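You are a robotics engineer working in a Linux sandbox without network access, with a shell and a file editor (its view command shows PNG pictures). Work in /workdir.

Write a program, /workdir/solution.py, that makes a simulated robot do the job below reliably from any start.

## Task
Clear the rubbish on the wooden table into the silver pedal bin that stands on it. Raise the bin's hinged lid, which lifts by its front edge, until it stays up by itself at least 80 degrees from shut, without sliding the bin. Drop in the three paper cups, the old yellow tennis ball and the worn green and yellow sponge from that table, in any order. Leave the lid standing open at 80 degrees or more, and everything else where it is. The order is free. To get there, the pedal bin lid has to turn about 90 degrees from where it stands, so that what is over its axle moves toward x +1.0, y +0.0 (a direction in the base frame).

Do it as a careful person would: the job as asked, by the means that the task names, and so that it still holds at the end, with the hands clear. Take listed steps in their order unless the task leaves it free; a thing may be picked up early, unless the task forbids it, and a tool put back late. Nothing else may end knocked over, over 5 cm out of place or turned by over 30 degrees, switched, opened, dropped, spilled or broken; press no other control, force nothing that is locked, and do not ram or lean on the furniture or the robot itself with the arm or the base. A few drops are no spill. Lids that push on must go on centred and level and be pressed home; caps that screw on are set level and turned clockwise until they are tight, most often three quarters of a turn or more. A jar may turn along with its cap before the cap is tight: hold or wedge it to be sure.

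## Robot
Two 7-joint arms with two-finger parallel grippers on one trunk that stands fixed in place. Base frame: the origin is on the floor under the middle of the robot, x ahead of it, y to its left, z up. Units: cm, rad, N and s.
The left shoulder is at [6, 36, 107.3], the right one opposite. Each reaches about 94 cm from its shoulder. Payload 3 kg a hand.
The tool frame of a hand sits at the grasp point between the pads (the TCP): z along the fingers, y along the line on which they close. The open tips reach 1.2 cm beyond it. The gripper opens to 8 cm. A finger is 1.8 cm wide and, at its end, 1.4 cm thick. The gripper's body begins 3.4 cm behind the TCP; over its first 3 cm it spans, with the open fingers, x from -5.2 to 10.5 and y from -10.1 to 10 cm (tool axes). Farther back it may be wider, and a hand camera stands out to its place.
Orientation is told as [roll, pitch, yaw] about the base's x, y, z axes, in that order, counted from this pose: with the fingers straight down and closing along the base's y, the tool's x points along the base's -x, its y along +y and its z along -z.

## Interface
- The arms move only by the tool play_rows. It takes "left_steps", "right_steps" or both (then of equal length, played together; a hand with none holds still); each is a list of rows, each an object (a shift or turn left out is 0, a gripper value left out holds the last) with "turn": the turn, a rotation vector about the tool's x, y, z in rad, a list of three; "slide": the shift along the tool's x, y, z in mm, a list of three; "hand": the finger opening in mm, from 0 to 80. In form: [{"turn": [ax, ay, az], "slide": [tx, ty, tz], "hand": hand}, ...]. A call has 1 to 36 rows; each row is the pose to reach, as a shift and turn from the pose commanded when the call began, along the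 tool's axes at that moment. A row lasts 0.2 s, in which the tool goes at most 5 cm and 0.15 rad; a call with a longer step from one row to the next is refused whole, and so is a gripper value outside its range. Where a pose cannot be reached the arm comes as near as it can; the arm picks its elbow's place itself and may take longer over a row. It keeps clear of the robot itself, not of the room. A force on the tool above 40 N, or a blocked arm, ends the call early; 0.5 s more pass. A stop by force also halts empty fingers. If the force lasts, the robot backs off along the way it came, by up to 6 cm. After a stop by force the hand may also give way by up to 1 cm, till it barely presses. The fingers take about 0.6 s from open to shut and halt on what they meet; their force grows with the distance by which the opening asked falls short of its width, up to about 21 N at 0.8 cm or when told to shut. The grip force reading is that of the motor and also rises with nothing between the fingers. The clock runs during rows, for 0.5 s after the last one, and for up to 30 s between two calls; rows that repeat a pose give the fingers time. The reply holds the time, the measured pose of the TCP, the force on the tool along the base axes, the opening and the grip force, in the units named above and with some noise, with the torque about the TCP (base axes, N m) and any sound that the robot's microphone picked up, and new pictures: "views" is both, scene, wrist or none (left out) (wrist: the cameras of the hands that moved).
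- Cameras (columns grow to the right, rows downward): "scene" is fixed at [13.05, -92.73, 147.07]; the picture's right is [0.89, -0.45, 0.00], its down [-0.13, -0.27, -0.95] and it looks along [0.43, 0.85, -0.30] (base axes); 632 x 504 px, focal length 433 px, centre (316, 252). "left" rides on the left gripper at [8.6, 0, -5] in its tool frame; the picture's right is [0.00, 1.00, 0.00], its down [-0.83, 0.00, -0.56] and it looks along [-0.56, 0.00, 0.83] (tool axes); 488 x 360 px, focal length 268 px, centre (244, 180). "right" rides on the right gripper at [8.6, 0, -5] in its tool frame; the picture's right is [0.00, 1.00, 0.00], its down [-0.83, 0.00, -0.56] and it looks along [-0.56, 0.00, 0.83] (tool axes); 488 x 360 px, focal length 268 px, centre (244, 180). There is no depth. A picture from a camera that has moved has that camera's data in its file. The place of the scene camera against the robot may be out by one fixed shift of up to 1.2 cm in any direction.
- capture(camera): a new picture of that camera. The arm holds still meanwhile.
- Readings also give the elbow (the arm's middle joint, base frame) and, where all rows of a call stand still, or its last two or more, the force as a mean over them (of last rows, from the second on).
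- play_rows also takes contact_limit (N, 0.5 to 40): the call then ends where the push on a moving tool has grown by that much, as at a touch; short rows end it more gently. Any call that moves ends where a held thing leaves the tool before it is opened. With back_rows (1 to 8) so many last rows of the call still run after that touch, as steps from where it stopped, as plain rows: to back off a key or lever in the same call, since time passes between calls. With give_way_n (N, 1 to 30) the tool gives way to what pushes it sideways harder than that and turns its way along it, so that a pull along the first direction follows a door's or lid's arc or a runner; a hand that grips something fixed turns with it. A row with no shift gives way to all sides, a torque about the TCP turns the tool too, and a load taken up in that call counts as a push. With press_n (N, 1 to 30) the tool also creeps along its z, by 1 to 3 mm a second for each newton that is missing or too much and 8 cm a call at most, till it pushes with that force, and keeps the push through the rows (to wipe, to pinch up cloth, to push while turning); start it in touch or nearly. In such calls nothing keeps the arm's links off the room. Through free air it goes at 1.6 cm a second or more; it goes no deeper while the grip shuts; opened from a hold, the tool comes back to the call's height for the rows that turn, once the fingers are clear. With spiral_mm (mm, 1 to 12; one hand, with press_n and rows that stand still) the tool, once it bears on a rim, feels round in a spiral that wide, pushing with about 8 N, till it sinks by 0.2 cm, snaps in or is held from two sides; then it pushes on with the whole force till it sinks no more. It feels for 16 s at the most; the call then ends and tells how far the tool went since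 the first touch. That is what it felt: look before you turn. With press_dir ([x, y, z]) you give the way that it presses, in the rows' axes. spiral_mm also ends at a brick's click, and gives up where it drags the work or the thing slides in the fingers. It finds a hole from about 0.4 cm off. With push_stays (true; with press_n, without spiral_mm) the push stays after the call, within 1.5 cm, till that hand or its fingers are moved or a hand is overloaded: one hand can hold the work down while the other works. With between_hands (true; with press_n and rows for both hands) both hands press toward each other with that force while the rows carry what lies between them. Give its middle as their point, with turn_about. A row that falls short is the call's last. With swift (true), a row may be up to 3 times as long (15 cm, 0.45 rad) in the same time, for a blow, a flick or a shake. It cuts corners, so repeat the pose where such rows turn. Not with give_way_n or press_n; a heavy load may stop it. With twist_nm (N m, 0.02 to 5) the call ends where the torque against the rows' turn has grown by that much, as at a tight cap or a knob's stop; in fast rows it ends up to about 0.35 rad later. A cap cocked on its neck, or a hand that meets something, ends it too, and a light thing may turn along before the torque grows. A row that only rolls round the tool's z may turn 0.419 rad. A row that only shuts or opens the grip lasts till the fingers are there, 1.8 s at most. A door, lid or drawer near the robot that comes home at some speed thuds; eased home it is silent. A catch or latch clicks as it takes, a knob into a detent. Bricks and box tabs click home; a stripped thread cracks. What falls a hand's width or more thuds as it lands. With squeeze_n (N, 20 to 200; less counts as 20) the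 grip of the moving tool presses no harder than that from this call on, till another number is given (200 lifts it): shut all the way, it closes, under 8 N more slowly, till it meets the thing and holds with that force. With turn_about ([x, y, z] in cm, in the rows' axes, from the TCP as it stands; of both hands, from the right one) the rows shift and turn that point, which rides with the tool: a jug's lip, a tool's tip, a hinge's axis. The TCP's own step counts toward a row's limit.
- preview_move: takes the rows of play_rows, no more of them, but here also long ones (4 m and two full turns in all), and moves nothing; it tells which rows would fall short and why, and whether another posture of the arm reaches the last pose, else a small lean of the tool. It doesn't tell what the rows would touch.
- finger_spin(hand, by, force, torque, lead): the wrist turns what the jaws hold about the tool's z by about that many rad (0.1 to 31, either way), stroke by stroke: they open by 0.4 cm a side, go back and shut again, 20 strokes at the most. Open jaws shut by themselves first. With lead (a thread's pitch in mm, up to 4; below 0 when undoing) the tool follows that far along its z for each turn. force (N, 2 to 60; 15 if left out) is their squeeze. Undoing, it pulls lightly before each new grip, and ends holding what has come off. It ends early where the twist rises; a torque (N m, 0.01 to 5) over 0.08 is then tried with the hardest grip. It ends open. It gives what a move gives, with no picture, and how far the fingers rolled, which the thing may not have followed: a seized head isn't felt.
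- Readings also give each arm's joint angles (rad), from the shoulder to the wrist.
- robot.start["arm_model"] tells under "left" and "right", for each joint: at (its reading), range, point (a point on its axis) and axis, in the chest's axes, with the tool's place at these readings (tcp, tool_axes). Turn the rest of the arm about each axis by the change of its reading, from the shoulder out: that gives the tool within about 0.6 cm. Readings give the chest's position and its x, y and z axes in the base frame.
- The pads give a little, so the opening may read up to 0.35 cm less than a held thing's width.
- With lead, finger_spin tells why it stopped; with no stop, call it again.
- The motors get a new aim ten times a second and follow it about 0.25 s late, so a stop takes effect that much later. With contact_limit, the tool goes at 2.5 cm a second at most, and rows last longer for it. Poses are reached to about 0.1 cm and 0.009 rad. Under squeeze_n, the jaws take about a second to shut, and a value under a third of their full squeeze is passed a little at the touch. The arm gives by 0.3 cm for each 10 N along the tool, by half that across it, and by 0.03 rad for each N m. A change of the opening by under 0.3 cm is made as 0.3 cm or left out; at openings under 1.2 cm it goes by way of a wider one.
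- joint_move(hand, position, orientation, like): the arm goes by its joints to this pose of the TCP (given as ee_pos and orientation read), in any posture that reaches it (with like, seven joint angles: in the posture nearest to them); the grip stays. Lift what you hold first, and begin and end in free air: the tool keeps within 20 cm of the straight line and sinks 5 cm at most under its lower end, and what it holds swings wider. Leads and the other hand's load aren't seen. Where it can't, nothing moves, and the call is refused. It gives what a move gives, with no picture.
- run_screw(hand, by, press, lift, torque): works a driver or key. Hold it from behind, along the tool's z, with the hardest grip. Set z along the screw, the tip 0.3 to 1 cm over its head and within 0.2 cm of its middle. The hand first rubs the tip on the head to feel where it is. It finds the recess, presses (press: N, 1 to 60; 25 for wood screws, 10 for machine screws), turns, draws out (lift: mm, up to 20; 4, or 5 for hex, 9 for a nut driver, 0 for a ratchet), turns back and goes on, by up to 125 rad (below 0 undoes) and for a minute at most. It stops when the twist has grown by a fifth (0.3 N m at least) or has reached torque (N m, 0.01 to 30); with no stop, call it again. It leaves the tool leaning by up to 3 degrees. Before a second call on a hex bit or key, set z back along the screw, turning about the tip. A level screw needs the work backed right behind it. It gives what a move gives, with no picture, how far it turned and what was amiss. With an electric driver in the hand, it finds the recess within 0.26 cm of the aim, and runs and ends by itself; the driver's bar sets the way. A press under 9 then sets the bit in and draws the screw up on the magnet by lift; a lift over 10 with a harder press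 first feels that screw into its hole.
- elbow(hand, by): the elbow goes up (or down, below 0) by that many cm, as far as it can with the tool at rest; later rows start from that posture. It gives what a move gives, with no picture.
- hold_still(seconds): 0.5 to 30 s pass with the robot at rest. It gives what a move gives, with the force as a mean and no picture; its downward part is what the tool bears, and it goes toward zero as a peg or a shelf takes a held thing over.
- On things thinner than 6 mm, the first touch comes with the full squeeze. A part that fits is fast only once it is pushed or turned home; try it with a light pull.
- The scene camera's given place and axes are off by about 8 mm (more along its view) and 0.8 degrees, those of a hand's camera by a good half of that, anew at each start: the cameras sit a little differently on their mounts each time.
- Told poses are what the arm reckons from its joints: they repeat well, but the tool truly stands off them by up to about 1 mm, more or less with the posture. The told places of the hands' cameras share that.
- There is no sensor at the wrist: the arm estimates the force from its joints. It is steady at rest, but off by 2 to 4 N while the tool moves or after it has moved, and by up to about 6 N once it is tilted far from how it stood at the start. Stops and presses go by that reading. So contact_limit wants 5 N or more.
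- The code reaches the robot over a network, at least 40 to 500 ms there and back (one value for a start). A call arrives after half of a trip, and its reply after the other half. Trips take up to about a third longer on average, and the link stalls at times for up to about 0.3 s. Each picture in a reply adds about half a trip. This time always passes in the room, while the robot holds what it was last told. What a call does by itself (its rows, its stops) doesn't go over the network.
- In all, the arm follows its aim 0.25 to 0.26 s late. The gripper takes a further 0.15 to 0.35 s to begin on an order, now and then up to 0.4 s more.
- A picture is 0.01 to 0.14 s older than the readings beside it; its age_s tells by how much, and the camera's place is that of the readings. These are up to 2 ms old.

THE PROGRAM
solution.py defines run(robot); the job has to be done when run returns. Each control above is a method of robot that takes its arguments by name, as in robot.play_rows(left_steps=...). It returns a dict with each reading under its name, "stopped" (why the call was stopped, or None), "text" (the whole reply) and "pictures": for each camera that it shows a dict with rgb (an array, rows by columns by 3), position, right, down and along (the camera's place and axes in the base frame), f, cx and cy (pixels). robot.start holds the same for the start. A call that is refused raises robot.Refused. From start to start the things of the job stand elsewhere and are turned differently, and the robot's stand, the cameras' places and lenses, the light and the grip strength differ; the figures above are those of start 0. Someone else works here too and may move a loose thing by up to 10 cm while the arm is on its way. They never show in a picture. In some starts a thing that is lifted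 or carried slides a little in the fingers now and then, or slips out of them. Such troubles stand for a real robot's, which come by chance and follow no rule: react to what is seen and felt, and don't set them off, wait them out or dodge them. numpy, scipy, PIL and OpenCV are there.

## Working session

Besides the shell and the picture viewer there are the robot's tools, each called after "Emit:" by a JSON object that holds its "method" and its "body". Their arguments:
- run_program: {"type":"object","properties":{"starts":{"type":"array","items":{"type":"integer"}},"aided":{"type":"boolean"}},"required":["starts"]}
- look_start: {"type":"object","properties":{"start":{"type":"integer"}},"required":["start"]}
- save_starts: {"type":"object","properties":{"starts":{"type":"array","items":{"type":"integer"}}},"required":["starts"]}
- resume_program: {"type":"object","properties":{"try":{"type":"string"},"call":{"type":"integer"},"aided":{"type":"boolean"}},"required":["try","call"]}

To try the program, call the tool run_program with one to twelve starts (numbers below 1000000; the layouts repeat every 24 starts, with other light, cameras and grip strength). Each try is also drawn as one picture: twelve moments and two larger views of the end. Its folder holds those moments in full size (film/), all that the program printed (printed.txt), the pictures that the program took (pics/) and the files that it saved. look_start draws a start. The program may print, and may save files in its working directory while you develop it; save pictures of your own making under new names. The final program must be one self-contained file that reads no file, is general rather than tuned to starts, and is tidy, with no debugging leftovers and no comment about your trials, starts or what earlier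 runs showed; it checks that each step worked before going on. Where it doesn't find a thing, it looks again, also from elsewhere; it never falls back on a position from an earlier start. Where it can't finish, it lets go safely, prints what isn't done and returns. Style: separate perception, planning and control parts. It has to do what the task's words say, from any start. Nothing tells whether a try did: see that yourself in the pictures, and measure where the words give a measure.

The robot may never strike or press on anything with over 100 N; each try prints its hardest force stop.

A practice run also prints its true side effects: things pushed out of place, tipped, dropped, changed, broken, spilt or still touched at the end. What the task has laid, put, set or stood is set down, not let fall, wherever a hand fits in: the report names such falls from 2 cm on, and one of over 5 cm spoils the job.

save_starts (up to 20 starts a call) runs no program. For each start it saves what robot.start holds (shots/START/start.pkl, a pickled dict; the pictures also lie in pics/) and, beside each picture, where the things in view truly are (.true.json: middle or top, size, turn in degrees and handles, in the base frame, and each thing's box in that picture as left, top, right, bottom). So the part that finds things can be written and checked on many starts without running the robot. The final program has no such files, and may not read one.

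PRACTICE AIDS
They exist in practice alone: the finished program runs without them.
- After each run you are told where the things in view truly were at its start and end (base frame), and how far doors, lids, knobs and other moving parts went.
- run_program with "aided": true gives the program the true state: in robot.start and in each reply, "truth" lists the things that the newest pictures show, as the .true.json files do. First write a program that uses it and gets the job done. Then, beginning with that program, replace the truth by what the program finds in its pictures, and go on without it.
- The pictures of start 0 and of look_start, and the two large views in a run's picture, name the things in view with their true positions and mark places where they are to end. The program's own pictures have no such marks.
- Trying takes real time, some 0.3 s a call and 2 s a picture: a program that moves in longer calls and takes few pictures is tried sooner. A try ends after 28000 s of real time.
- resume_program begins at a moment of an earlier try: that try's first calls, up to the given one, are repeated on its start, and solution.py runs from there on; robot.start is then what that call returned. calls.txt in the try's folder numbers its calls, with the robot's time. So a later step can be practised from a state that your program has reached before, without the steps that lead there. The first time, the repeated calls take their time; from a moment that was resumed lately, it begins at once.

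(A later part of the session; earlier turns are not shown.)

```bash
cd /workdir; wc -l solution.py; cat dev/p0_head.py dev/p1_see.py
```

```text
1245 solution.py
"""Raise the pedal bin's lid and drop the rubbish from the table into the bin.

The program has four parts: perception (pictures to poses), planning (poses to collision-free
tool paths), control (paths to calls of the robot) and the job that ties them together.
Lengths are in cm, angles in rad and places in the base frame unless a name says otherwise.
"""
from dataclasses import dataclass, replace
from itertools import product

import cv2
import numpy as np
from scipy import ndimage, optimize
from scipy.spatial.transform import Rotation

# ======================================================================================
# The things of the job, and geometry shared by all parts
# ======================================================================================

RUBBISH = {"cup": 3, "ball": 1, "sponge": 1}
HANDS = ("left", "right")
SIDE = {"left": 1.0, "right": -1.0}

TABLE_Z = 76.0
BIN_RADIUS, BIN_HEIGHT = 12.5, 34.5
RIM_Z = TABLE_Z + BIN_HEIGHT
HINGE_BACK, HINGE_Z = 12.5, RIM_Z + 0.4
TAB_REACH, TAB_WIDTH = 26.8, 7.1            # from the hinge to the tab's front edge; across it
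CUP_HEIGHT, CUP_MOUTH, CUP_FOOT = 11.2, 4.45, 3.0
BALL_RADIUS = 3.3
SPONGE_HALF = np.array([4.7, 3.15, 1.6])

LID_AIM, LID_ENOUGH = np.radians(89), np.radians(83)

UP = np.array([0.0, 0.0, 1.0])
FINGERS_DOWN = np.diag([-1.0, 1.0, -1.0])
COMPASS = np.array([[np.cos(a), np.sin(a), 0.0] for a in np.radians(range(0, 360, 15))])


def unit(v):
    return v / np.linalg.norm(v, axis=-1, keepdims=True)


def level(azimuth):
    """The level unit vector at that azimuth."""
    return np.stack([np.cos(azimuth), np.sin(azimuth), np.zeros_like(azimuth)], axis=-1)


def azimuth_of(v):
    return np.arctan2(v[..., 1], v[..., 0])


def turn(vector):
    """The matrices of rotation vectors, of any leading shape."""
    vector = np.array(vector, float)
    return Rotation.from_rotvec(vector.reshape(-1, 3)).as_matrix().reshape(*vector.shape, 3)


def turn_between(a, b):
    """The rotation vectors, in a's own axes, that take the frames a to the frames b."""
    change = np.swapaxes(a, -1, -2) @ b
    return Rotation.from_matrix(change.reshape(-1, 3, 3)).as_rotvec().reshape(change.shape[:-1])


def frame(z, y):
    """The frame, axes as columns, with that z axis and its y axis as near to y as can be."""
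    z = unit(np.asarray(z, float))
    x = unit(np.cross(y, z))
    return np.stack([x, np.cross(z, x), z], axis=-1)


def pointing(azimuth, pitch, roll=0.0):
    """Tool axes: the fingers lean by pitch from straight down toward azimuth, then roll."""
    return turn(azimuth * UP) @ turn([0, -pitch, 0]) @ FINGERS_DOWN @ turn(roll * UP)


def cup_radius(z):
    return np.interp(z, [-CUP_HEIGHT / 2, CUP_HEIGHT / 2], [CUP_FOOT, CUP_MOUTH])


@dataclass
class Pose:
    """A place and a frame; both may have leading axes that run over many poses."""
    place: np.ndarray
    axes: np.ndarray

    def __getitem__(self, index):
        return Pose(self.place[index], self.axes[index])

    def shifted(self, by):
        return Pose(self.place + by, self.axes)

    def backed(self, distance):
        return self.shifted(-distance * self.axes[..., 2])

    def to_base(self, points):
        return self.place[..., None, :] + np.asarray(points) @ np.swapaxes(self.axes, -1, -2)

    def to_own(self, points):
        return (points - self.place) @ self.axes

    def toward(self, other, share):
        return Pose(self.place + share * (other.place - self.place),
                    self.axes @ turn(share * turn_between(self.axes, other.axes)))

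    @staticmethod
    def stack(poses):
        return Pose(np.array([p.place for p in poses]), np.array([p.axes for p in poses]))


@dataclass
class Thing:
    """A piece of rubbish. A cup's z axis runs from foot to mouth, a sponge's x along its length."""
    kind: str
    pose: Pose
    score: float = 1.0


def apart(a, b):
    return np.linalg.norm(a.pose.place - b.pose.place)


@dataclass
class Bin:
    """The bin: the middle of its foot, the azimuth from its tab to its hinge, the lid's angle."""
    foot: np.ndarray
    heading: float
    lid_angle: float = 0.0

    @property
    def pose(self):
        return Pose(self.foot, turn(np.multiply.outer(self.heading, UP)))

    def lid(self, angle=None):
        """The lid's frame, at the hinge: the tab lies along -x and the dome is on the +z side."""
        angle = self.lid_angle if angle is None else angle
        hinge = self.pose.to_base([[HINGE_BACK, 0, HINGE_Z - TABLE_Z]])[..., 0, :]
        return Pose(hinge, self.pose.axes @ turn(np.multiply.outer(angle, [0, 1, 0])))


# ======================================================================================
# Perception
#
# Every thing is made of convex parts of one colour each. A pose fits a picture as well as each
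# part's colour is found just inside the part's outline and not just outside it.
# ======================================================================================

OUTLINE_MARKS = 48
FOUND = {"cup": 0.36, "ball": 0.2, "sponge": 0.45}      # the least score that counts as a find


def ring(radius, *heights):
    return np.vstack([radius * COMPASS + z * UP for z in heights])


def block(xs, ys, zs):
    return np.array(list(product(xs, ys, zs)), float)


@dataclass
class Part:
    """The hull of some points, its colour, and how far to either side of its outline to look."""
    points: np.ndarray
    colour: str
    reach: float = 2.0


def cup_part(low, high, colour):
    return Part(np.vstack([ring(cup_radius(z), z) for z in (low, high)]), colour)


BALL = Part(BALL_RADIUS * np.vstack([ring(np.cos(a), np.sin(a)) for a in np.linspace(-1.4, 1.4, 9)]), "felt")
SPONGE = Part(np.vstack([corner * (SPONGE_HALF - [0.8, 0.8, 0]) + 0.8 * COMPASS[::3]
                         for corner in block((-1, 1), (-1, 1), (-1, 1))]), "foam")
OUTLINES = {"cup": [cup_part(-5.6, 5.6, "cup"), cup_part(3.0, 5.6, "paper")],
            "ball": [BALL], "sponge": [SPONGE]}
PATTERNS = {"cup": [cup_part(-5.6, -3.6, "paper"), cup_part(-3.6, 3.0, "sleeve"), cup_part(3.0, 5.6, "paper")],
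            "ball": [BALL], "sponge": [SPONGE]}
BIN_PARTS = [Part(ring(12.65, 0.1, 1.2), "dark", 0.9),
             Part(ring(12.1, BIN_HEIGHT - 1.25, BIN_HEIGHT - 0.5), "dark", 0.9),
             Part(block((-17.4, -12.2), (-4.5, 4.5), (3.0, 4.0)), "dark", 1.3)]
LID_PARTS = [Part(block((-TAB_REACH, -24.8), (-TAB_WIDTH / 2, TAB_WIDTH / 2), (0, 0.55)), "dark", 0.9),
             Part(ring(BIN_RADIUS, 0.0, 0.3) - [12.2, 0, 0], "edge", 0.5)]

# How each kind can rest: its middle's height, its tilt, and the turn that brings it back on itself.
CUP_TAPER = np.arctan2(CUP_MOUTH - CUP_FOOT, CUP_HEIGHT)
RESTS = {"cup": [(CUP_HEIGHT / 2, [0, 0, 0], 0), (CUP_HEIGHT / 2, [np.pi, 0, 0], 0),
                 ((CUP_MOUTH + CUP_FOOT) / 2, [0, np.pi / 2 - CUP_TAPER, 0], 2 * np.pi)],
         "ball": [(BALL_RADIUS, [0, 0, 0], 0)],
         "sponge": [(SPONGE_HALF[2], [0, 0, 0], np.pi), (SPONGE_HALF[1], [np.pi / 2, 0, 0], np.pi)]}


def colour_maps(rgb):
    """How much each pixel looks like each surface. Hues are taken against the table's own."""
    def over(value, low, high):
        return np.clip((value - low) / (high - low), 0, 1)

    red, green, blue = np.moveaxis(np.log(cv2.GaussianBlur(np.float32(rgb), (0, 0), 0.7) + 6), -1, 0)
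    features = np.stack([red - green, blue - green, (red + green + blue) / 3], -1)
    wood = np.array([0.13, -0.24, 4.8])
    for _ in range(3):
        alike = np.abs(features - wood)[..., :2].max(-1) < 0.08
        if alike.sum() > 2000:
            wood = np.median(features[alike], axis=0)
    r, b, light = np.moveaxis(features - wood, -1, 0)
    paper = over(b - r, 0.05, 0.17) * over(b - r, 0.44, 0.34)
    brown = over(r, 0.03, 0.1) * over(r, 0.4, 0.28) * over(r - b, 0.03, 0.15)
    navy = over(light, -0.45, -0.75) * over(r, -0.5, -0.35) * over(np.hypot(r, b), 0.05, 0.1)
    return {"paper": paper, "cup": np.maximum.reduce([paper, brown, navy]),
            "sleeve": 1.8 * brown + 0.5 * navy,
            "felt": over(b, -0.4, -0.9) * over(r, -0.03, -0.1),
            "foam": over(r + b, -0.14, -0.3) * over(r, 0.14, 0.08) * over(np.abs(b + 0.3), 0.55, 0.4),
            "table": over(np.hypot(r, b), 0.13, 0.07) * over(light, -1.3, -1.0),
            "dark": -light / 0.5, "edge": light / 0.2}


def outline(pixels):
    """Evenly spaced marks on the hull of each set of pixels, and the outward normals there."""
    corners = np.take_along_axis(pixels, np.argmax(pixels @ COMPASS[:, :2].T, -2)[..., None], -2)
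    sides = np.roll(corners, -1, -2) - corners
    lengths = np.linalg.norm(sides, axis=-1) + 1e-9
    ends = np.cumsum(lengths, -1)
    spots = (np.arange(OUTLINE_MARKS) + 0.5) / OUTLINE_MARKS * ends[..., -1:]
    side = (spots[..., None] > ends[..., None, :]).sum(-1)
    along = np.take_along_axis(sides / lengths[..., None], side[..., None], -2)
    past = spots - np.take_along_axis(ends - lengths, side, -1)
    marks = np.take_along_axis(corners, side[..., None], -2) + past[..., None] * along
    return marks, along @ [[0, -1], [1, 0]]


def sample(image, pixels):
    """The image's values at those pixels, and NaN outside it."""
    return ndimage.map_coordinates(image, np.moveaxis(pixels, -1, 0)[::-1], order=1, cval=np.nan)


class View:
    """A picture of a hand's camera; mount is how far that camera sits off its told place."""

    def __init__(self, picture, tool, opening, mount=np.zeros(3)):
        self.tool, self.opening = tool, opening
        self.camera = Pose(picture["position"] + tool.axes @ mount,
                           np.stack([picture["right"], picture["down"], picture["along"]], -1))
        self.focal, self.centre = picture["f"], np.array([picture["cx"], picture["cy"]]) - 0.5
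        self.maps = colour_maps(picture["rgb"])

    def project(self, points):
        """The pixels and the depths of points."""
        own = self.camera.to_own(points)
        depth = np.maximum(own[..., 2], 1.0)
        return self.centre + self.focal * own[..., :2] / depth[..., None], depth

    def covered_by(self, points):
        mask = np.zeros(self.maps["table"].shape, np.uint8)
        pixels = np.clip(self.project(points)[0], -9999, 9999).round().astype(np.int32)
        return cv2.fillConvexPoly(mask, cv2.convexHull(pixels), 1) > 0

    def without_fingers(self):
        for side in (-1, 1):
            finger = np.vstack([block((-1.1, 1.1), (-0.1, 1.5), [1.3]), block((-1.2, 1.2), (0, 3), [-3.4])])
            hidden = self.covered_by(self.tool.to_base((finger + [0, self.opening / 2, 0]) * [1, side, 1]))
            for image in self.maps.values():
                image[hidden] = np.nan
        return self

    def fit(self, parts, poses):
        """How well each pose fits, up to 1. What is out of sight counts only if it is much."""
        total = 0
        for part in parts:
            pixels, depth = self.project(poses.to_base(part.points))
            marks, normals = outline(pixels)
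            reach = part.reach * self.focal / depth.mean(-1)[..., None, None]
            steps = np.array([np.maximum(share * reach, 1.0) * normals for share in (0.08, 0.2, 0.5, 1.0)])
            image = self.maps[part.colour]
            contrast = np.clip(sample(image, marks - steps) - sample(image, marks + steps), -1, 1).mean(0)
            if part.colour == "edge":
                contrast = np.abs(contrast)
            seen = np.isfinite(contrast).sum(-1)
            total = total + np.nansum(contrast, -1) / np.maximum(seen, 0.7 * OUTLINE_MARKS)
        return total / len(parts)

    def agreement(self, parts, pose):
        """The pixels that the parts cover at that pose, and how well the worst colour agrees there.

        A colour that is due on few pixels only gets the benefit of the doubt.
        """
        painted = np.full(self.maps["table"].shape, "", object)
        for part in sorted(parts, key=lambda part: -np.linalg.norm(
                pose.to_base(part.points).mean(0) - self.camera.place)):
            painted[self.covered_by(pose.to_base(part.points))] = part.colour
        found = [self.maps[colour][painted == colour] for colour in {part.colour for part in parts}]
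        doubt = 50 + 0.15 * (painted != "").sum()
        return painted != "", min((np.nansum(f) + doubt) / (np.isfinite(f).sum() + doubt) for f in found)


def climb(score, starts, steps, rounds=9):
    """From each start, the nearby parameters of highest score, and that score."""
    moves = np.array(list(product(*[(0, -step, step) if step else (0,) for step in steps])))
    for shrink in 0.67 ** np.arange(rounds):
        tries = starts[:, None] + shrink * moves
        scores = score(tries)
        starts = tries[np.arange(len(tries)), scores.argmax(1)]
    return starts, scores.max(1)


def search(score, grid, steps, apart, count):
    """The peaks of score, best first, climbed from the best rows of grid that lie well apart."""
    scores = np.concatenate([score(chunk) for chunk in np.array_split(grid, len(grid) // 1000 + 1)])
    starts = []
    while len(starts) < count and scores.max() > -np.inf:
        starts.append(grid[scores.argmax()])
        scores[np.linalg.norm(grid[:, :2] - starts[-1][:2], axis=1) < apart] = -np.inf
    peaks, scores = climb(score, np.array(starts), steps)
    order = np.argsort(-scores)
    return peaks[order], scores[order]


def find_mount(views):
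    """How far a camera sits off its told place, in the tool's axes, by where it sees the finger pads."""
    def pads(view):
        across = view.opening / 2 + np.array([0.05, 0.97])
        return [Part(block((-0.87, 0.87), side * across, (-0.42, 1.12)), "dark", 0.25) for side in (-1, 1)]

    def score(mounts):
        return sum(view.fit(pads(view), view.tool.shifted(-mounts @ view.tool.axes.T)) for view in views)

    span = np.linspace(-1.4, 1.4, 15)
    return search(score, block(span, span, span), [0.12] * 3, 0.1, 4)[0][0]


def on_table(parameters, height):
    """The places of parameters that begin with x and y."""
    return np.concatenate([parameters[..., :2], np.full_like(parameters[..., :1], TABLE_Z + height)], -1)


def bin_of(parameters):
    return Bin(on_table(parameters, 0.0), parameters[..., 2], parameters[..., 3])


def bin_fit(views, parameters, body_parts, lid_parts):
    bins = bin_of(parameters)
    fits = [len(parts) * view.fit(parts, poses) for view in views
            for parts, poses in ((body_parts, bins.pose), (lid_parts, bins.lid())) if parts]
    return sum(fits) / len(views) / len(body_parts + lid_parts)


def find_bin(views):
    """The bin, taken to be shut, and how well it fits: first its place, then its heading."""
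    grid = block(np.arange(35, 100), np.arange(-50, 51), [0])[:, [0, 1, 2, 2]]
    places = search(lambda p: bin_fit(views, p, BIN_PARTS[:2], []), grid, [0.5, 0.5, 0, 0], 3, 6)[0]
    grid = np.vstack([places + [0, 0, heading, 0] for heading in np.radians(np.arange(-180, 180, 4))])
    peaks, scores = search(lambda p: bin_fit(views, p, BIN_PARTS, LID_PARTS[:1]), grid,
                           [0.3, 0.3, 0.03, 0], 1, 3)
    return bin_of(peaks[0]), scores[0]


def refind_bin(views, bin_, radius):
    """The bin's place anew, within that distance of where it was, and how well it fits."""
    span = np.linspace(-radius, radius, 2 * int(radius / 0.7) + 1)
    grid = block(span, span, [0])[:, [0, 1, 2, 2]] + [*bin_.foot[:2], bin_.heading, bin_.lid_angle]
    peaks, scores = search(lambda p: bin_fit(views, p, BIN_PARTS, LID_PARTS[:1]), grid,
                           [0.35, 0.35, 0, 0], 1, 3)
    return bin_of(peaks[0]), scores[0]


def find_lid_angle(views, bin_):
    grid = np.array([[*bin_.foot[:2], bin_.heading, angle] for angle in np.radians(np.arange(0, 100, 0.5))])
    return grid[bin_fit(views, grid, [], LID_PARTS).argmax(), 3]


def mouth_is_open(views, bin_):
    """Whether the black inside of the bin shows where the shut lid would be."""
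    mouth = bin_.pose.to_base(ring(BIN_RADIUS - 2, BIN_HEIGHT))
    return np.nanmedian(np.concatenate([view.maps["dark"][view.covered_by(mouth)] for view in views])) > 1.5


def find_things(view, kind, spots):
    """The things of that kind whose middles lie over these spots of the table, best first."""
    parts, candidates = OUTLINES[kind], []
    for height, tilt, period in RESTS[kind]:
        def poses(parameters):
            return Pose(on_table(parameters, height), turn(parameters[..., 2:] * UP) @ turn(tilt))

        likely = spots[sample(view.maps[parts[0].colour], view.project(on_table(spots, height))[0]) > 0.3]
        if len(likely):
            grid = np.vstack([likely + yaw * UP for yaw in np.arange(0, period + 0.1, np.pi / 8)])
            steps = [0.6, 0.6, 0.15 if period else 0]
            for peak, fit in zip(*search(lambda p: view.fit(parts, poses(p)), grid, steps, 4, 8)):
                covered, share = view.agreement(PATTERNS[kind], poses(peak))
                candidates.append((Thing(kind, poses(peak), fit * share), covered))
    found, taken = [], False
    for thing, covered in sorted(candidates, key=lambda candidate: -candidate[0].score):
        if thing.score > FOUND[kind] and (covered & taken).sum() < 0.4 * covered.sum():
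            found.append(thing)
            taken = taken | covered
    return found


def spots_in_sight(view, bin_):
    """The spots of the table near the arms that the view shows steeply and the bin doesn't hide."""
    spots = block(np.arange(5, 105, 1.5), np.arange(-100, 100, 1.5), [0])
    spots = spots[np.hypot(spots[:, 0], np.abs(spots[:, 1]) - 30) < 104]
    sights = view.camera.place + np.linspace(0, 1, 25)[:, None, None] * (on_table(spots, 3.0) - view.camera.place)
    x, y, z = np.moveaxis(bin_.pose.to_own(sights), -1, 0)
    hidden = ((np.hypot(x, y) < BIN_RADIUS + 1) & (z < BIN_HEIGHT + 2)).any(0)
    steep = unit(view.camera.place - on_table(spots, 0.0))[:, 2] > 0.58
    return spots[steep & ~hidden]


def find_rubbish(views, bin_):
    """All the rubbish that the views show, each thing as the view that shows it best has it."""
    sightings = [(thing.score / np.linalg.norm(thing.pose.place - view.camera.place) ** 2, thing)
                 for view in views for kind in RUBBISH
                 for thing in find_things(view, kind, spots_in_sight(view, bin_))]
    things = []
    for _, thing in sorted(sightings, key=lambda sighting: -sighting[0]):
        if all(other.kind != thing.kind or apart(other, thing) > 7 for other in things):
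            things.append(thing)
    return things


def find_again(view, thing):
    """The thing as the view shows it near its last place, or None."""
    span = np.arange(-6, 6.1, 1.0)
    spots = block(span, span, [0]) + [*thing.pose.place[:2], 0]
    return min(find_things(view, thing.kind, spots), key=lambda seen: apart(seen, thing), default=None)


class Clutter:
    """What else stands on the table: the space over it that no view has seen to be empty."""
    CELL = 2.0
    CORNER = np.array([0.0, -100.0, TABLE_Z + 1.0])
    SHAPE = (60, 100, 9)

    def __init__(self, views, bin_, things):
        cells = self.CORNER + self.CELL * np.moveaxis(np.indices(self.SHAPE), 0, -1)
        known = [bin_.pose.to_base(ring(BIN_RADIUS + 1.5, 0, BIN_HEIGHT + 4)),
                 bin_.pose.to_base(BIN_PARTS[2].points * 1.1)]
        known += [thing.pose.to_base(1.25 * OUTLINES[thing.kind][0].points) for thing in things]
        seen, empty = False, False
        for view in views:
            bare = cv2.medianBlur(np.uint8(view.maps["table"] > 0.5), 7)
            clear_to = np.where(np.isnan(view.maps["table"]), np.nan, 999.0 * bare)
            for points in known:
                clear_to[view.covered_by(points) & (clear_to < 999)] = view.project(points)[1].max()
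            pixels, depth = view.project(cells)
            limit = sample(clear_to, pixels.round())
            seen, empty = seen | np.isfinite(limit), empty | (depth < limit)
        filled = seen & ~empty
        self.field = self.CELL * np.where(filled, 0.5 - ndimage.distance_transform_edt(filled),
                                          ndimage.distance_transform_edt(~filled) - 0.5)

    def distance(self, points):
        index = np.moveaxis((points - self.CORNER) / self.CELL, -1, 0)
        above = np.maximum(index[2] - self.SHAPE[2] + 1, 0) * self.CELL
        flat = ndimage.map_coordinates(self.field, index, order=1, mode="nearest")
        return np.where(above > 0, np.hypot(np.maximum(flat, 0), above), flat)
```

```bash
cd /workdir; cat dev/p2_plan.py dev/p3_ctl.py
```

```text
# ======================================================================================
# Planning
# ======================================================================================

TIP_CORNER = np.array([-0.9, 0.0, 1.2])     # of the shut fingers, on the side away from the camera
LOOK_BACK = 13.0                            # how far before a grasp the hand stops to look
LIFT = 13.0                                 # how far a thing is lifted straight up
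CARRY_Z = RIM_Z + 14.0
MIN_GAP = 0.5

# The hand and the last link as balls in the tool's axes: x, y, z, radius.
HAND_BALLS = np.array(
    [[0, y, -5.9, 2.6] for y in np.linspace(-7.7, 7.7, 7)]
    + [[0, y, -4.9, 1.5] for y in (-8.9, 8.9)]
    + [[0, y, -8.6, 3.3] for y in np.linspace(-7.2, 7.2, 5)]
    + [[0, y, -12.5, 2.8] for y in (-6.5, 6.5)]
    + [[-3.0, 0, -6.8, 3.0], [5.5, 0, -7.8, 1.4], [9.2, 0, -6.0, 2.3]]
    + [[0, 0, z, 5.0] for z in (-13.0, -17.0, -21.0, -25.0)])


def finger_balls(opening):
    return np.array([[0, side * (opening / 2 + out), z, radius] for side in (-1, 1)
                     for out, z, radius in ((0.7, 0.3, 1.0), (1.4, -2.0, 1.3))])


def load_balls(thing, tool):
    """The thing as balls in the axes of a tool that holds it."""
    balls = {"cup": [[0, 0, -3.0, 4.0], [0, 0, 0, 4.0], [0, 0, 3.0, 5.2]],
             "ball": [[0, 0, 0, BALL_RADIUS]],
             "sponge": [[-2.2, 0, 0, 4.2], [2.2, 0, 0, 4.2]]}[thing.kind]
    balls = np.array(balls, float)
    centres = (thing.pose.to_base(balls[:, :3]) - tool.place[..., None, :]) @ tool.axes
    return np.concatenate([centres, np.broadcast_to(balls[:, 3:], (*centres.shape[:-1], 1))], -1)


def outside_by(*excess):
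    """The signed distance from a solid, given how far a point exceeds each of its extents."""
    excess = np.array(excess)
    return np.sqrt((np.maximum(excess, 0) ** 2).sum(0)) + np.minimum(excess.max(0), 0)


def distance_to_thing(thing, points):
    x, y, z = np.moveaxis(thing.pose.to_own(points), -1, 0)
    if thing.kind == "ball":
        return np.sqrt(x * x + y * y + z * z) - BALL_RADIUS
    if thing.kind == "sponge":
        return outside_by(*(np.abs(v) - half for v, half in zip((x, y, z), SPONGE_HALF)))
    return outside_by(np.hypot(x, y) - cup_radius(z), np.abs(z) - CUP_HEIGHT / 2)


def distance_to_bin(bin_, points):
    x, y, z = np.moveaxis(bin_.pose.to_own(points), -1, 0)
    wall = outside_by(np.abs(np.hypot(x, y) - BIN_RADIUS + 0.6) - 0.6, z - BIN_HEIGHT)
    pedal = outside_by(np.abs(x + BIN_RADIUS + 2.0) - 3.0, np.abs(y) - 4.5, z - 4.3)
    return np.minimum(wall, pedal)


def is_over_mouth(bin_, point):
    x, y, z = bin_.pose.to_own(point)
    return np.hypot(x, y) < BIN_RADIUS - 2 and z > BIN_HEIGHT - 10


def distance_to_lid(lid, points):
    x, y, z = np.moveaxis(lid.to_own(points), -1, 0)
    dome = outside_by(np.hypot(x + HINGE_BACK, y) - BIN_RADIUS, np.abs(z - 1.3) - 1.9)
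    tab = outside_by(np.abs(x + TAB_REACH - 2) - 2, np.abs(y) - TAB_WIDTH / 2, np.abs(z) - 0.5)
    return np.minimum(dome, tab)


class Arm:
    """The kinematics of one arm, for many postures at once."""

    def __init__(self, hand, start):
        model, chest = start["arm_model"][hand], np.array(start["chest axes"])
        self.hand = hand
        self.zero = np.array(model["at"])
        self.low, self.high = np.array(model["range"]).T
        self.points = start["chest position"] + np.array(model["point"]) @ chest
        self.joint_axes = unit(np.array(model["axis"]) @ chest)
        self.tool = Pose(start["chest position"] + np.array(model["tcp"]) @ chest,
                         (np.array(model["tool_axes"]) @ chest).T)
        self.shoulder = self.points[0]

    def forward(self, q):
        """The tool's pose, and a point and the direction of each joint's axis."""
        axes, shift = np.eye(3), np.zeros((*q.shape[:-1], 3))
        points, directions = [], []
        for i, (point, axis) in enumerate(zip(self.points, self.joint_axes)):
            points.append(axes @ point + shift)
            axes = axes @ turn((q[..., i, None] - self.zero[i]) * axis)
            directions.append(axes @ axis)
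            shift = points[-1] - axes @ point
        tool = Pose(axes @ self.tool.place + shift, axes @ self.tool.axes)
        return tool, np.stack(points, -2), np.stack(directions, -2)

    def step(self, q, aim, rounds=2):
        """Postures at the aim by the least joint motion from q, which is how the robot moves."""
        for _ in range(rounds):
            tool, points, directions = self.forward(q)
            swing = np.cross(directions, tool.place[..., None, :] - points) / 100
            jacobian = np.concatenate([swing, directions], -1)
            error = np.concatenate([(aim.place - tool.place)[..., None] / 100,
                                    tool.axes @ turn_between(tool.axes, aim.axes)[..., None]], -2)
            gram = np.swapaxes(jacobian, -1, -2) @ jacobian + 1e-5 * np.eye(6)
            q = q + np.clip((jacobian @ np.linalg.solve(gram, error))[..., 0], -0.6, 0.6)
        return q

    def follow(self, q, stations, steps):
        """The postures along straight legs through the stations; time is the second last axis."""
        here, track = self.forward(q)[0], []
        for station, count in zip(stations, steps):
            for share in np.arange(1, count + 1) / count:
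                q = self.step(q, here.toward(station, share))
                track.append(q)
            here = station
        return np.stack(track, -2)

    def strain(self, track):
        """How near each track comes to a joint stop, a singularity or a full fold: 1 is too near."""
        stops = np.minimum(track - self.low, self.high - track).min(-1)
        elbow = track[..., 3]
        jump = np.abs(np.diff(track, axis=-2)).max((-1, -2))
        worst = np.maximum.reduce([(0.5 - stops) / 0.42, (1.2 - elbow) / 0.45, (elbow - 2.5) / 0.45])
        return np.maximum(np.maximum(worst.max(-1), (jump - 0.3) / 0.4), 0)

    def link_balls(self, q):
        """The tool's pose, and the centres and radii of balls round the links before the hand."""
        tool, points, directions = self.forward(q)
        shoulder, upper, elbow, wrist = (points[..., i, :] for i in (0, 2, 3, 4))
        forearm = directions[..., 4, :] * np.sign(
            np.sum(directions[..., 4, :] * (wrist - elbow), -1, keepdims=True))
        elbow_axis, inward = directions[..., 3, :], -SIDE[self.hand] * directions[..., 5, :]
        balls = [((shoulder + upper) / 2, 6.5), (upper, 6.5),
                 (elbow - 6 * elbow_axis, 6.8), (elbow + 6 * elbow_axis, 6.8)]
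        balls += [(wrist - back * forearm + aside * inward, radius) for back, aside, radius in
                  ((31, 0, 6.3), (24, 0, 6), (17, 5, 5), (9, 8, 4.5), (0, 8, 5.8), (0, 1, 5.8))]
        return tool, np.stack([b[0] for b in balls], -2), np.array([b[1] for b in balls])

    def balls(self, q):
        """Centres and radii for the whole arm but its fingers."""
        tool, centres, radii = self.link_balls(q)
        return (np.concatenate([centres, tool.to_base(HAND_BALLS[:, :3])], -2),
                np.concatenate([radii, HAND_BALLS[:, 3]]))

    def ready_pose(self):
        """Where the hand waits, out of the other's way, with its half of the table in view."""
        return Pose(self.shoulder + [25, 0, 35], pointing(0.0, 0.0))

    def search_poses(self):
        """Poses that show the table's front edge, its side and what is behind the bin."""
        place, side = self.ready_pose().place, SIDE[self.hand]
        return [Pose(place + [8, -8 * side, -4], pointing(-0.3 * side, -0.35)),
                Pose(place + [5, 5 * side, 0], pointing(0.6 * side, 0.0)),
                Pose(place + [20, 15 * side, -5], pointing(-0.8 * side, 0.05))]

    def ready_postures(self):
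        """The postures at the ready pose with the elbow upright, swung in and swung out."""
        seeds = np.array([[swing, -0.7, -swing, 1.6, -swing / 2, 2.2, 0.0]
                          for swing in (0.0, 0.5, -0.5, 1.0)])
        return self.step(seeds, self.ready_pose(), rounds=15)

    def with_each_ready_posture(self, indices):
        ready = self.ready_postures()
        return np.repeat(indices, len(ready)), np.tile(ready, (len(indices), 1))


@dataclass
class Scene:
    """All that one arm has to keep clear of."""
    bin: Bin
    things: list
    clutter: object
    other_arm: tuple

    def gap(self, centres, radii, lid=True, table=True):
        """The least gap of each set of balls to the bin, its lid, the rubbish and the table."""
        distances = [distance_to_bin(self.bin, centres)]
        distances += [distance_to_thing(thing, centres) for thing in self.things]
        if lid:
            distances.append(distance_to_lid(self.bin.lid(), centres))
        if table:
            distances.append(centres[..., 2] - TABLE_Z)
        return (np.minimum.reduce(distances) - radii).min(-1)

    def clutter_gap(self, centres, radii):
        return (self.clutter.distance(centres) - radii).min(-1)

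    def robot_gap(self, arm, centres, radii):
        """The least gap to the other arm, the camera post and the feet of both arms."""
        x, y, z = np.moveaxis(centres, -1, 0)
        post = outside_by(np.hypot(x + 14, y) - 9, z - 150) - radii
        out, up = np.hypot(x - arm.shoulder[0], np.abs(y) - abs(arm.shoulder[1])), z - arm.shoulder[2]
        feet = np.minimum(outside_by(out - 9, up), np.hypot(out, up) - 13) - radii
        gap = np.minimum(post.min(-1), feet[..., 6:].min(-1))
        for centre, radius in zip(*self.other_arm):
            if radius > 3.2:
                apart = np.linalg.norm(centres - centre, axis=-1) - radii - radius
                gap = np.minimum(gap, apart.min(-1) - 3)
        return gap


def gap_cost(gap, wanted=4.0):
    """Nothing for a wide gap, more and more for a narrow one, infinite for too narrow a one."""
    return np.where(gap < MIN_GAP, np.inf, 8 * np.maximum(1 - gap / wanted, 0) ** 3)


def clutter_cost(gap):
    """The clutter map overstates what stands about, so entering it is dear but not ruled out."""
    return 0.8 * np.maximum(2.5 - gap, 0) + 2.0 * np.maximum(-gap, 0)


def track_cost(arm, track, scene, lid=True):
    """What the arm risks on each track."""
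    centres, radii = arm.balls(track)
    strain = arm.strain(track)
    return (np.where(strain > 1, np.inf, 2 * strain ** 2)
            + gap_cost(scene.gap(centres, radii, lid).min(-1))
            + gap_cost(scene.robot_gap(arm, centres, radii).min(-1))
            + clutter_cost(scene.clutter_gap(centres, radii).min(-1))
            + 0.1 * np.abs(np.diff(track, axis=-2)).sum(-2).max(-1))


@dataclass
class Route:
    """Tool poses to pass in straight legs, from a posture of one arm."""
    hand: str
    posture: np.ndarray
    stations: list
    cost: float
    end_posture: np.ndarray
    opening: float = 0.0


def lid_stations(bin_, azimuths, pitches):
    """Poses of the shut fingertips: over, before and under the tab, along its arc, then away."""
    def by_tab(angle, under, below):
        share = angle / LID_AIM
        axes = pointing(*(first + share * (last - first) for first, last in (azimuths, pitches)))
        below += abs(axes[:, 2] @ bin_.pose.axes[:, 1]) * share
        corner = bin_.lid(angle).to_base([[under - TAB_REACH, 0, -below]])[0]
        return Pose(corner - axes @ TIP_CORNER, axes)

    before, hook = (by_tab(bin_.lid_angle, under, 2.5) for under in (-4.0, 1.1))
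    arc = [by_tab(angle, 1.1, 0.2) for angle in np.linspace(bin_.lid_angle, LID_AIM, 16)]
    front = by_tab(0.0, -4.0, 2.5)
    over = Pose(front.place + 15 * UP, pointing(azimuths[0], 0.4))
    return [over, before, hook, *arc, arc[-1].backed(14), front.shifted(22 * UP)]


def plan_lid(arm, scene):
    """The best way for this arm to raise the lid, or None."""
    bin_ = scene.bin
    outward = azimuth_of(bin_.lid().place - arm.shoulder) - bin_.heading
    styles = list(product(np.radians([-20, -10, 0, 10, 20]), [0, 0.5 * outward, outward],
                          np.radians([50, 58, 66]), np.radians([65, 80, 95])))
    routes = [lid_stations(bin_, bin_.heading + np.array(style[:2]), style[2:]) for style in styles]
    oddness = np.array([4 * s[0] ** 2 + s[1] ** 2 + 4 * (s[2] - 1.05) ** 2 + (s[3] - 1.4) ** 2 for s in styles])
    index, postures = arm.with_each_ready_posture(range(len(routes)))
    stations = [Pose.stack(poses)[index] for poses in zip(*routes)]
    track = arm.follow(postures, stations, [8, 4, 1] + [1] * 16 + [3, 5])
    cost = oddness[index] + track_cost(arm, track, scene, lid=False)
    cost += gap_cost(scene.gap(*arm.balls(track[:, :12])).min(-1), 2.0)
    best = np.argmin(cost)
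    if np.isinf(cost[best]):
        return None
    return Route(arm.hand, postures[best], routes[index[best]], cost[best], track[best, -1])


def grasps_for(thing):
    """Tool poses that can hold the thing, a cost for each, and the opening to come with."""
    centre, own = thing.pose.place, thing.pose.axes
    opening, leans = 8.0, (0, -8, 8)
    if thing.kind == "ball":
        leans = (0, -10, 10, -20, 20)
        holds = [(centre, closing, -0.35, 0) for closing in COMPASS[:12]]
    elif thing.kind == "sponge":
        holds = [(centre + along * own[:, 0] + 0.3 * UP, turn(skew * UP) @ np.cross(UP, own[:, 0]), 0,
                  0.1 * along ** 2 + 5 * abs(skew))
                 for along, skew in product((0, -1.5, 1.5, -3, 3), (0, -0.2, 0.2))]
    elif own[2, 2] > 0.7:
        opening, leans = 4.5, (-5, -15, 5)
        holds = [(centre + (CUP_MOUTH - 0.2) * closing + CUP_HEIGHT / 2 * UP, closing, depth, cost)
                 for closing in COMPASS for depth, cost in ((2.1, 0), (1.4, 0.6))]
    elif own[2, 2] < -0.7:
        holds = [(centre + CUP_HEIGHT / 2 * UP, closing, 1.8, 0) for closing in COMPASS[:12]]
    else:
        holds = [(centre + along * own[:, 2], np.cross(UP, own[:, 2]), -0.3, cost)
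                 for along, cost in ((-3.0, 0), (-4.2, 0.5), (-1.8, 0.5))]
    return *tilted(holds, leans), opening


def tilted(holds, leans):
    """Tool poses and their costs for holds given as a point, a closing line, a depth and a cost."""
    rows = product(holds, (1, -1), np.radians(range(-50, 51, 10)), np.radians(leans))
    point, closing, depth, cost, flip, pitch, lean = map(np.array, zip(*[(*hold, *rest) for hold, *rest in rows]))
    axes = (frame(np.broadcast_to(-UP, closing.shape), flip[:, None] * closing)
            @ turn(np.outer(flip * lean, [1, 0, 0])) @ turn(np.outer(pitch, [0, 1, 0])))
    return Pose(point, axes).backed(-depth[:, None]), cost + 1.5 * pitch ** 2 + 8 * (lean - lean[0]) ** 2


def staging_pose(arm, bin_, grasp):
    """High over a grasp, within easy reach and to the side of the bin."""
    flat = np.array([1.0, 1.0, 0.0])
    out = (grasp.place - arm.shoulder) * flat
    place = arm.shoulder * flat + unit(out) * np.clip(np.linalg.norm(out, axis=-1, keepdims=True), 36, 58)
    aside = (place - bin_.foot) * flat
    place = bin_.foot * flat + unit(aside) * np.maximum(np.linalg.norm(aside, axis=-1, keepdims=True), 27)
    return Pose(place + CARRY_Z * UP, grasp.axes)


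def pick_stations(arm, bin_, grasp):
    """Staging pose, looking pose, grasp, lifted a little, staging pose."""
    staging = staging_pose(arm, bin_, grasp)
    return [staging, grasp.backed(LOOK_BACK), grasp, grasp.shifted(LIFT * UP), staging]


def grasp_cost(scene, thing, grasps, opening):
    """What the hand alone risks on the last stretch to each grasp."""
    fingers = finger_balls(opening)
    gap, finger_gap, clutter_gap = np.inf, np.inf, np.inf
    for pose in (grasps, grasps.backed(3), grasps.backed(7)):
        hand, tips = pose.to_base(HAND_BALLS[:, :3]), pose.to_base(fingers[:, :3])
        gap = np.minimum(gap, scene.gap(hand, HAND_BALLS[:, 3]))
        finger_gap = np.minimum(finger_gap, scene.gap(tips, fingers[:, 3], table=False))
        clutter_gap = np.minimum(clutter_gap, scene.clutter_gap(hand, HAND_BALLS[:, 3]))
    own_gap = (distance_to_thing(thing, grasps.to_base(HAND_BALLS[:, :3])) - HAND_BALLS[:, 3]).min(-1)
    tips_z = grasps.to_base(fingers[:, :3])[..., 2] - fingers[:, 3]
    sound = (own_gap > 0.2) & (tips_z.min(-1) > TABLE_Z + 0.4)
    return (np.where(sound, 0, np.inf) + gap_cost(gap) + gap_cost(finger_gap, 2.0)
            + clutter_cost(clutter_gap))


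def plan_picks(arm, scene, thing, tries=100):
    """Routes on which this arm picks the thing up, the best first. The scene lacks that thing."""
    grasps, style, opening = grasps_for(thing)
    hand_cost = style + grasp_cost(scene, thing, grasps, opening)
    wrist = grasps.backed(20.7).place - arm.shoulder
    stretch = np.hypot(np.hypot(wrist[:, 0], wrist[:, 1]) - 8.8, wrist[:, 2])
    rank = (hand_cost + np.maximum(stretch - 67, 0) + np.maximum(28 - stretch, 0)
            + 0.3 * np.linalg.norm(turn_between(arm.ready_pose().axes, grasps.axes), axis=-1))
    chosen = [i for i in np.argsort(rank)[:tries] if rank[i] < np.inf and stretch[i] < 76]
    if not chosen:
        return []
    index, postures = arm.with_each_ready_posture(chosen)
    stations = pick_stations(arm, scene.bin, grasps[index])
    track = arm.follow(postures, stations, [8, 7, 2, 2, 7])
    cost = hand_cost[index] + track_cost(arm, track, scene)
    tools = arm.forward(track[:, 18:])[0]
    load = load_balls(thing, grasps[index])[:, None]
    gap = replace(scene, things=[]).gap(tools.to_base(load[..., :3]), load[..., 3], table=False)
    cost += np.where(gap.min(-1) < -1, np.inf, 0)
    return [Route(arm.hand, postures[i], [s[i] for s in stations], cost[i], track[i, -1], opening)
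            for i in np.argsort(cost)[:5] if cost[i] < np.inf]


def plan_drop(arm, scene, posture, load, opening):
    """The best route from this posture to let the load go low over the bin's mouth, or None."""
    foot = scene.bin.foot
    outward = azimuth_of(foot - arm.shoulder)
    axes = np.array([pointing(outward + swing, pitch, roll) for swing, pitch, roll in product(
        (-0.5, 0.0, 0.5), np.radians([5, 20, 32, 44]), np.radians(np.arange(0, 360, 30)))])
    middle = (load[0, :3] + load[-1, :3]) / 2
    mouth = foot - 1.5 * level(scene.bin.heading) + BIN_HEIGHT * UP
    release = Pose(mouth - axes @ middle, axes)
    hand = np.vstack([HAND_BALLS, finger_balls(opening)])
    rise = RIM_Z + 2.0 - (release.to_base(hand[:, :3])[..., 2] - hand[:, 3]).min(-1)
    release = release.shifted(rise[:, None] * UP)
    lowest = (release.to_base(load[:, :3])[..., 2] - load[:, 3]).min(-1)
    over = release.shifted(np.maximum(RIM_Z + 4.5 - lowest, 2.0)[:, None] * UP)
    start = arm.forward(posture)[0]
    outside = Pose(over.place - 9 * level(outward), over.axes)
    stations = [outside, over, release]
    track = arm.follow(np.tile(posture, (len(axes), 1)), stations, [8, 2, 2])
    load_gap = scene.gap(arm.forward(track)[0].to_base(load[:, :3]), load[:, 3]).min(-1)
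    cost = (track_cost(arm, track, scene) + gap_cost(load_gap, 2.5) + 0.1 * rise
            + 0.6 * np.linalg.norm(turn_between(start.axes, axes), axis=-1)
            + 3 * (1 + axes[:, 2, 2]))
    best = np.argmin(cost)
    if np.isinf(cost[best]):
        return None
    return Route(arm.hand, posture, [s[best] for s in stations], cost[best], track[best, -1])


def plan_disposal(arm, scene, thing, skip=0):
    """The best pick route for the thing, after so many are skipped, that a drop can follow, or None."""
    routes = plan_picks(arm, scene, thing)
    for route in routes[skip:] + routes[:skip]:
        drop = plan_drop(arm, scene, route.end_posture, load_balls(thing, route.stations[2]), route.opening)
        if drop:
            return replace(route, cost=route.cost + drop.cost)
    return None


def following(pose, thing, seen):
    """The pose carried along from where the thing was to where it is seen, or None if that is far."""
    changes = [seen.pose.axes @ thing.pose.axes.T]
    if thing.kind == "sponge":
        changes.append(turn(np.pi * UP) @ changes[0])
    change = max(changes, key=np.trace)
    if apart(thing, seen) > 2.5 or np.linalg.norm(turn_between(np.eye(3), change)) > 0.3:
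        return None
    return Pose(seen.pose.place + change @ (pose.place - thing.pose.place), change @ pose.axes)
# ======================================================================================
# Control
# ======================================================================================

ROW_TURN = 0.13
ROWS_PER_CALL = 36
EMPTY_WIDTH = 0.1


class Hands:
    """Moves the arms and keeps the newest readings."""

    def __init__(self, robot):
        self.robot = robot
        self.reading = robot.start

    def pose(self, hand):
        angles = Rotation.from_euler("xyz", self.reading[hand + "_orientation"])
        return Pose(np.array(self.reading[hand + "_ee_pos"], float), angles.as_matrix() @ FINGERS_DOWN)

    def posture(self, hand):
        return np.array(self.reading[hand + "_joint angles"], float)

    def width(self, hand):
        return self.reading[hand + "_width"]

    def picture(self, hand):
        return self.robot.capture(camera=hand)["pictures"][hand]

    def is_at(self, hand, pose):
        here = self.pose(hand)
        return (np.linalg.norm(here.place - pose.place) < 1.0
                and np.linalg.norm(turn_between(here.axes, pose.axes)) < 0.06)

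    def play(self, hand, poses, opening=None, **options):
        here = self.pose(hand)
        rows = [{"slide": (10 * here.to_own(pose.place)).tolist(),
                 "turn": turn_between(here.axes, pose.axes).tolist()} for pose in poses]
        if opening is not None:
            rows = [dict(row, hand=10 * opening) for row in rows]
        self.reading = self.robot.play_rows(**{hand + "_steps": rows}, **options)
        return not self.reading["stopped"]

    def move(self, hand, stations, pace=4.5, eased=True, **options):
        """Go through the stations in straight legs, at most pace cm a row. True on arrival."""
        poses, here = [], self.pose(hand)
        for station in stations:
            rows = max(np.linalg.norm(station.place - here.place) / pace,
                       np.linalg.norm(turn_between(here.axes, station.axes)) / ROW_TURN, 0.5)
            count = int(np.ceil(rows * (1.5 if eased else 1.0)))
            shares = np.arange(1, count + 1) / count
            poses += [here.toward(station, s * s * (3 - 2 * s) if eased else s) for s in shares]
            here = station
        for first in range(0, len(poses), ROWS_PER_CALL):
            part = poses[first:first + ROWS_PER_CALL]
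            if not self.play(hand, part, **options) or not self.is_at(hand, part[-1]):
                return False
        return True

    def grip(self, hand, opening):
        self.play(hand, [self.pose(hand)] * 2, opening)

    def holds_something(self, hand):
        """Shut the fingers and tell whether anything keeps them apart."""
        self.grip(hand, 0.0)
        return self.width(hand) > EMPTY_WIDTH

    def take_posture(self, hand, pose, posture):
        """Go by the joints to that pose in that posture. True on arrival."""
        if self.is_at(hand, pose) and np.abs(self.posture(hand) - posture).max() < 0.08:
            return True
        angles = Rotation.from_matrix(pose.axes @ FINGERS_DOWN).as_euler("xyz")
        try:
            self.reading = self.robot.joint_move(hand=hand, position=pose.place.tolist(),
                                                 orientation=angles.tolist(), like=posture.tolist())
        except self.robot.Refused:
            return False
        return self.is_at(hand, pose)
```

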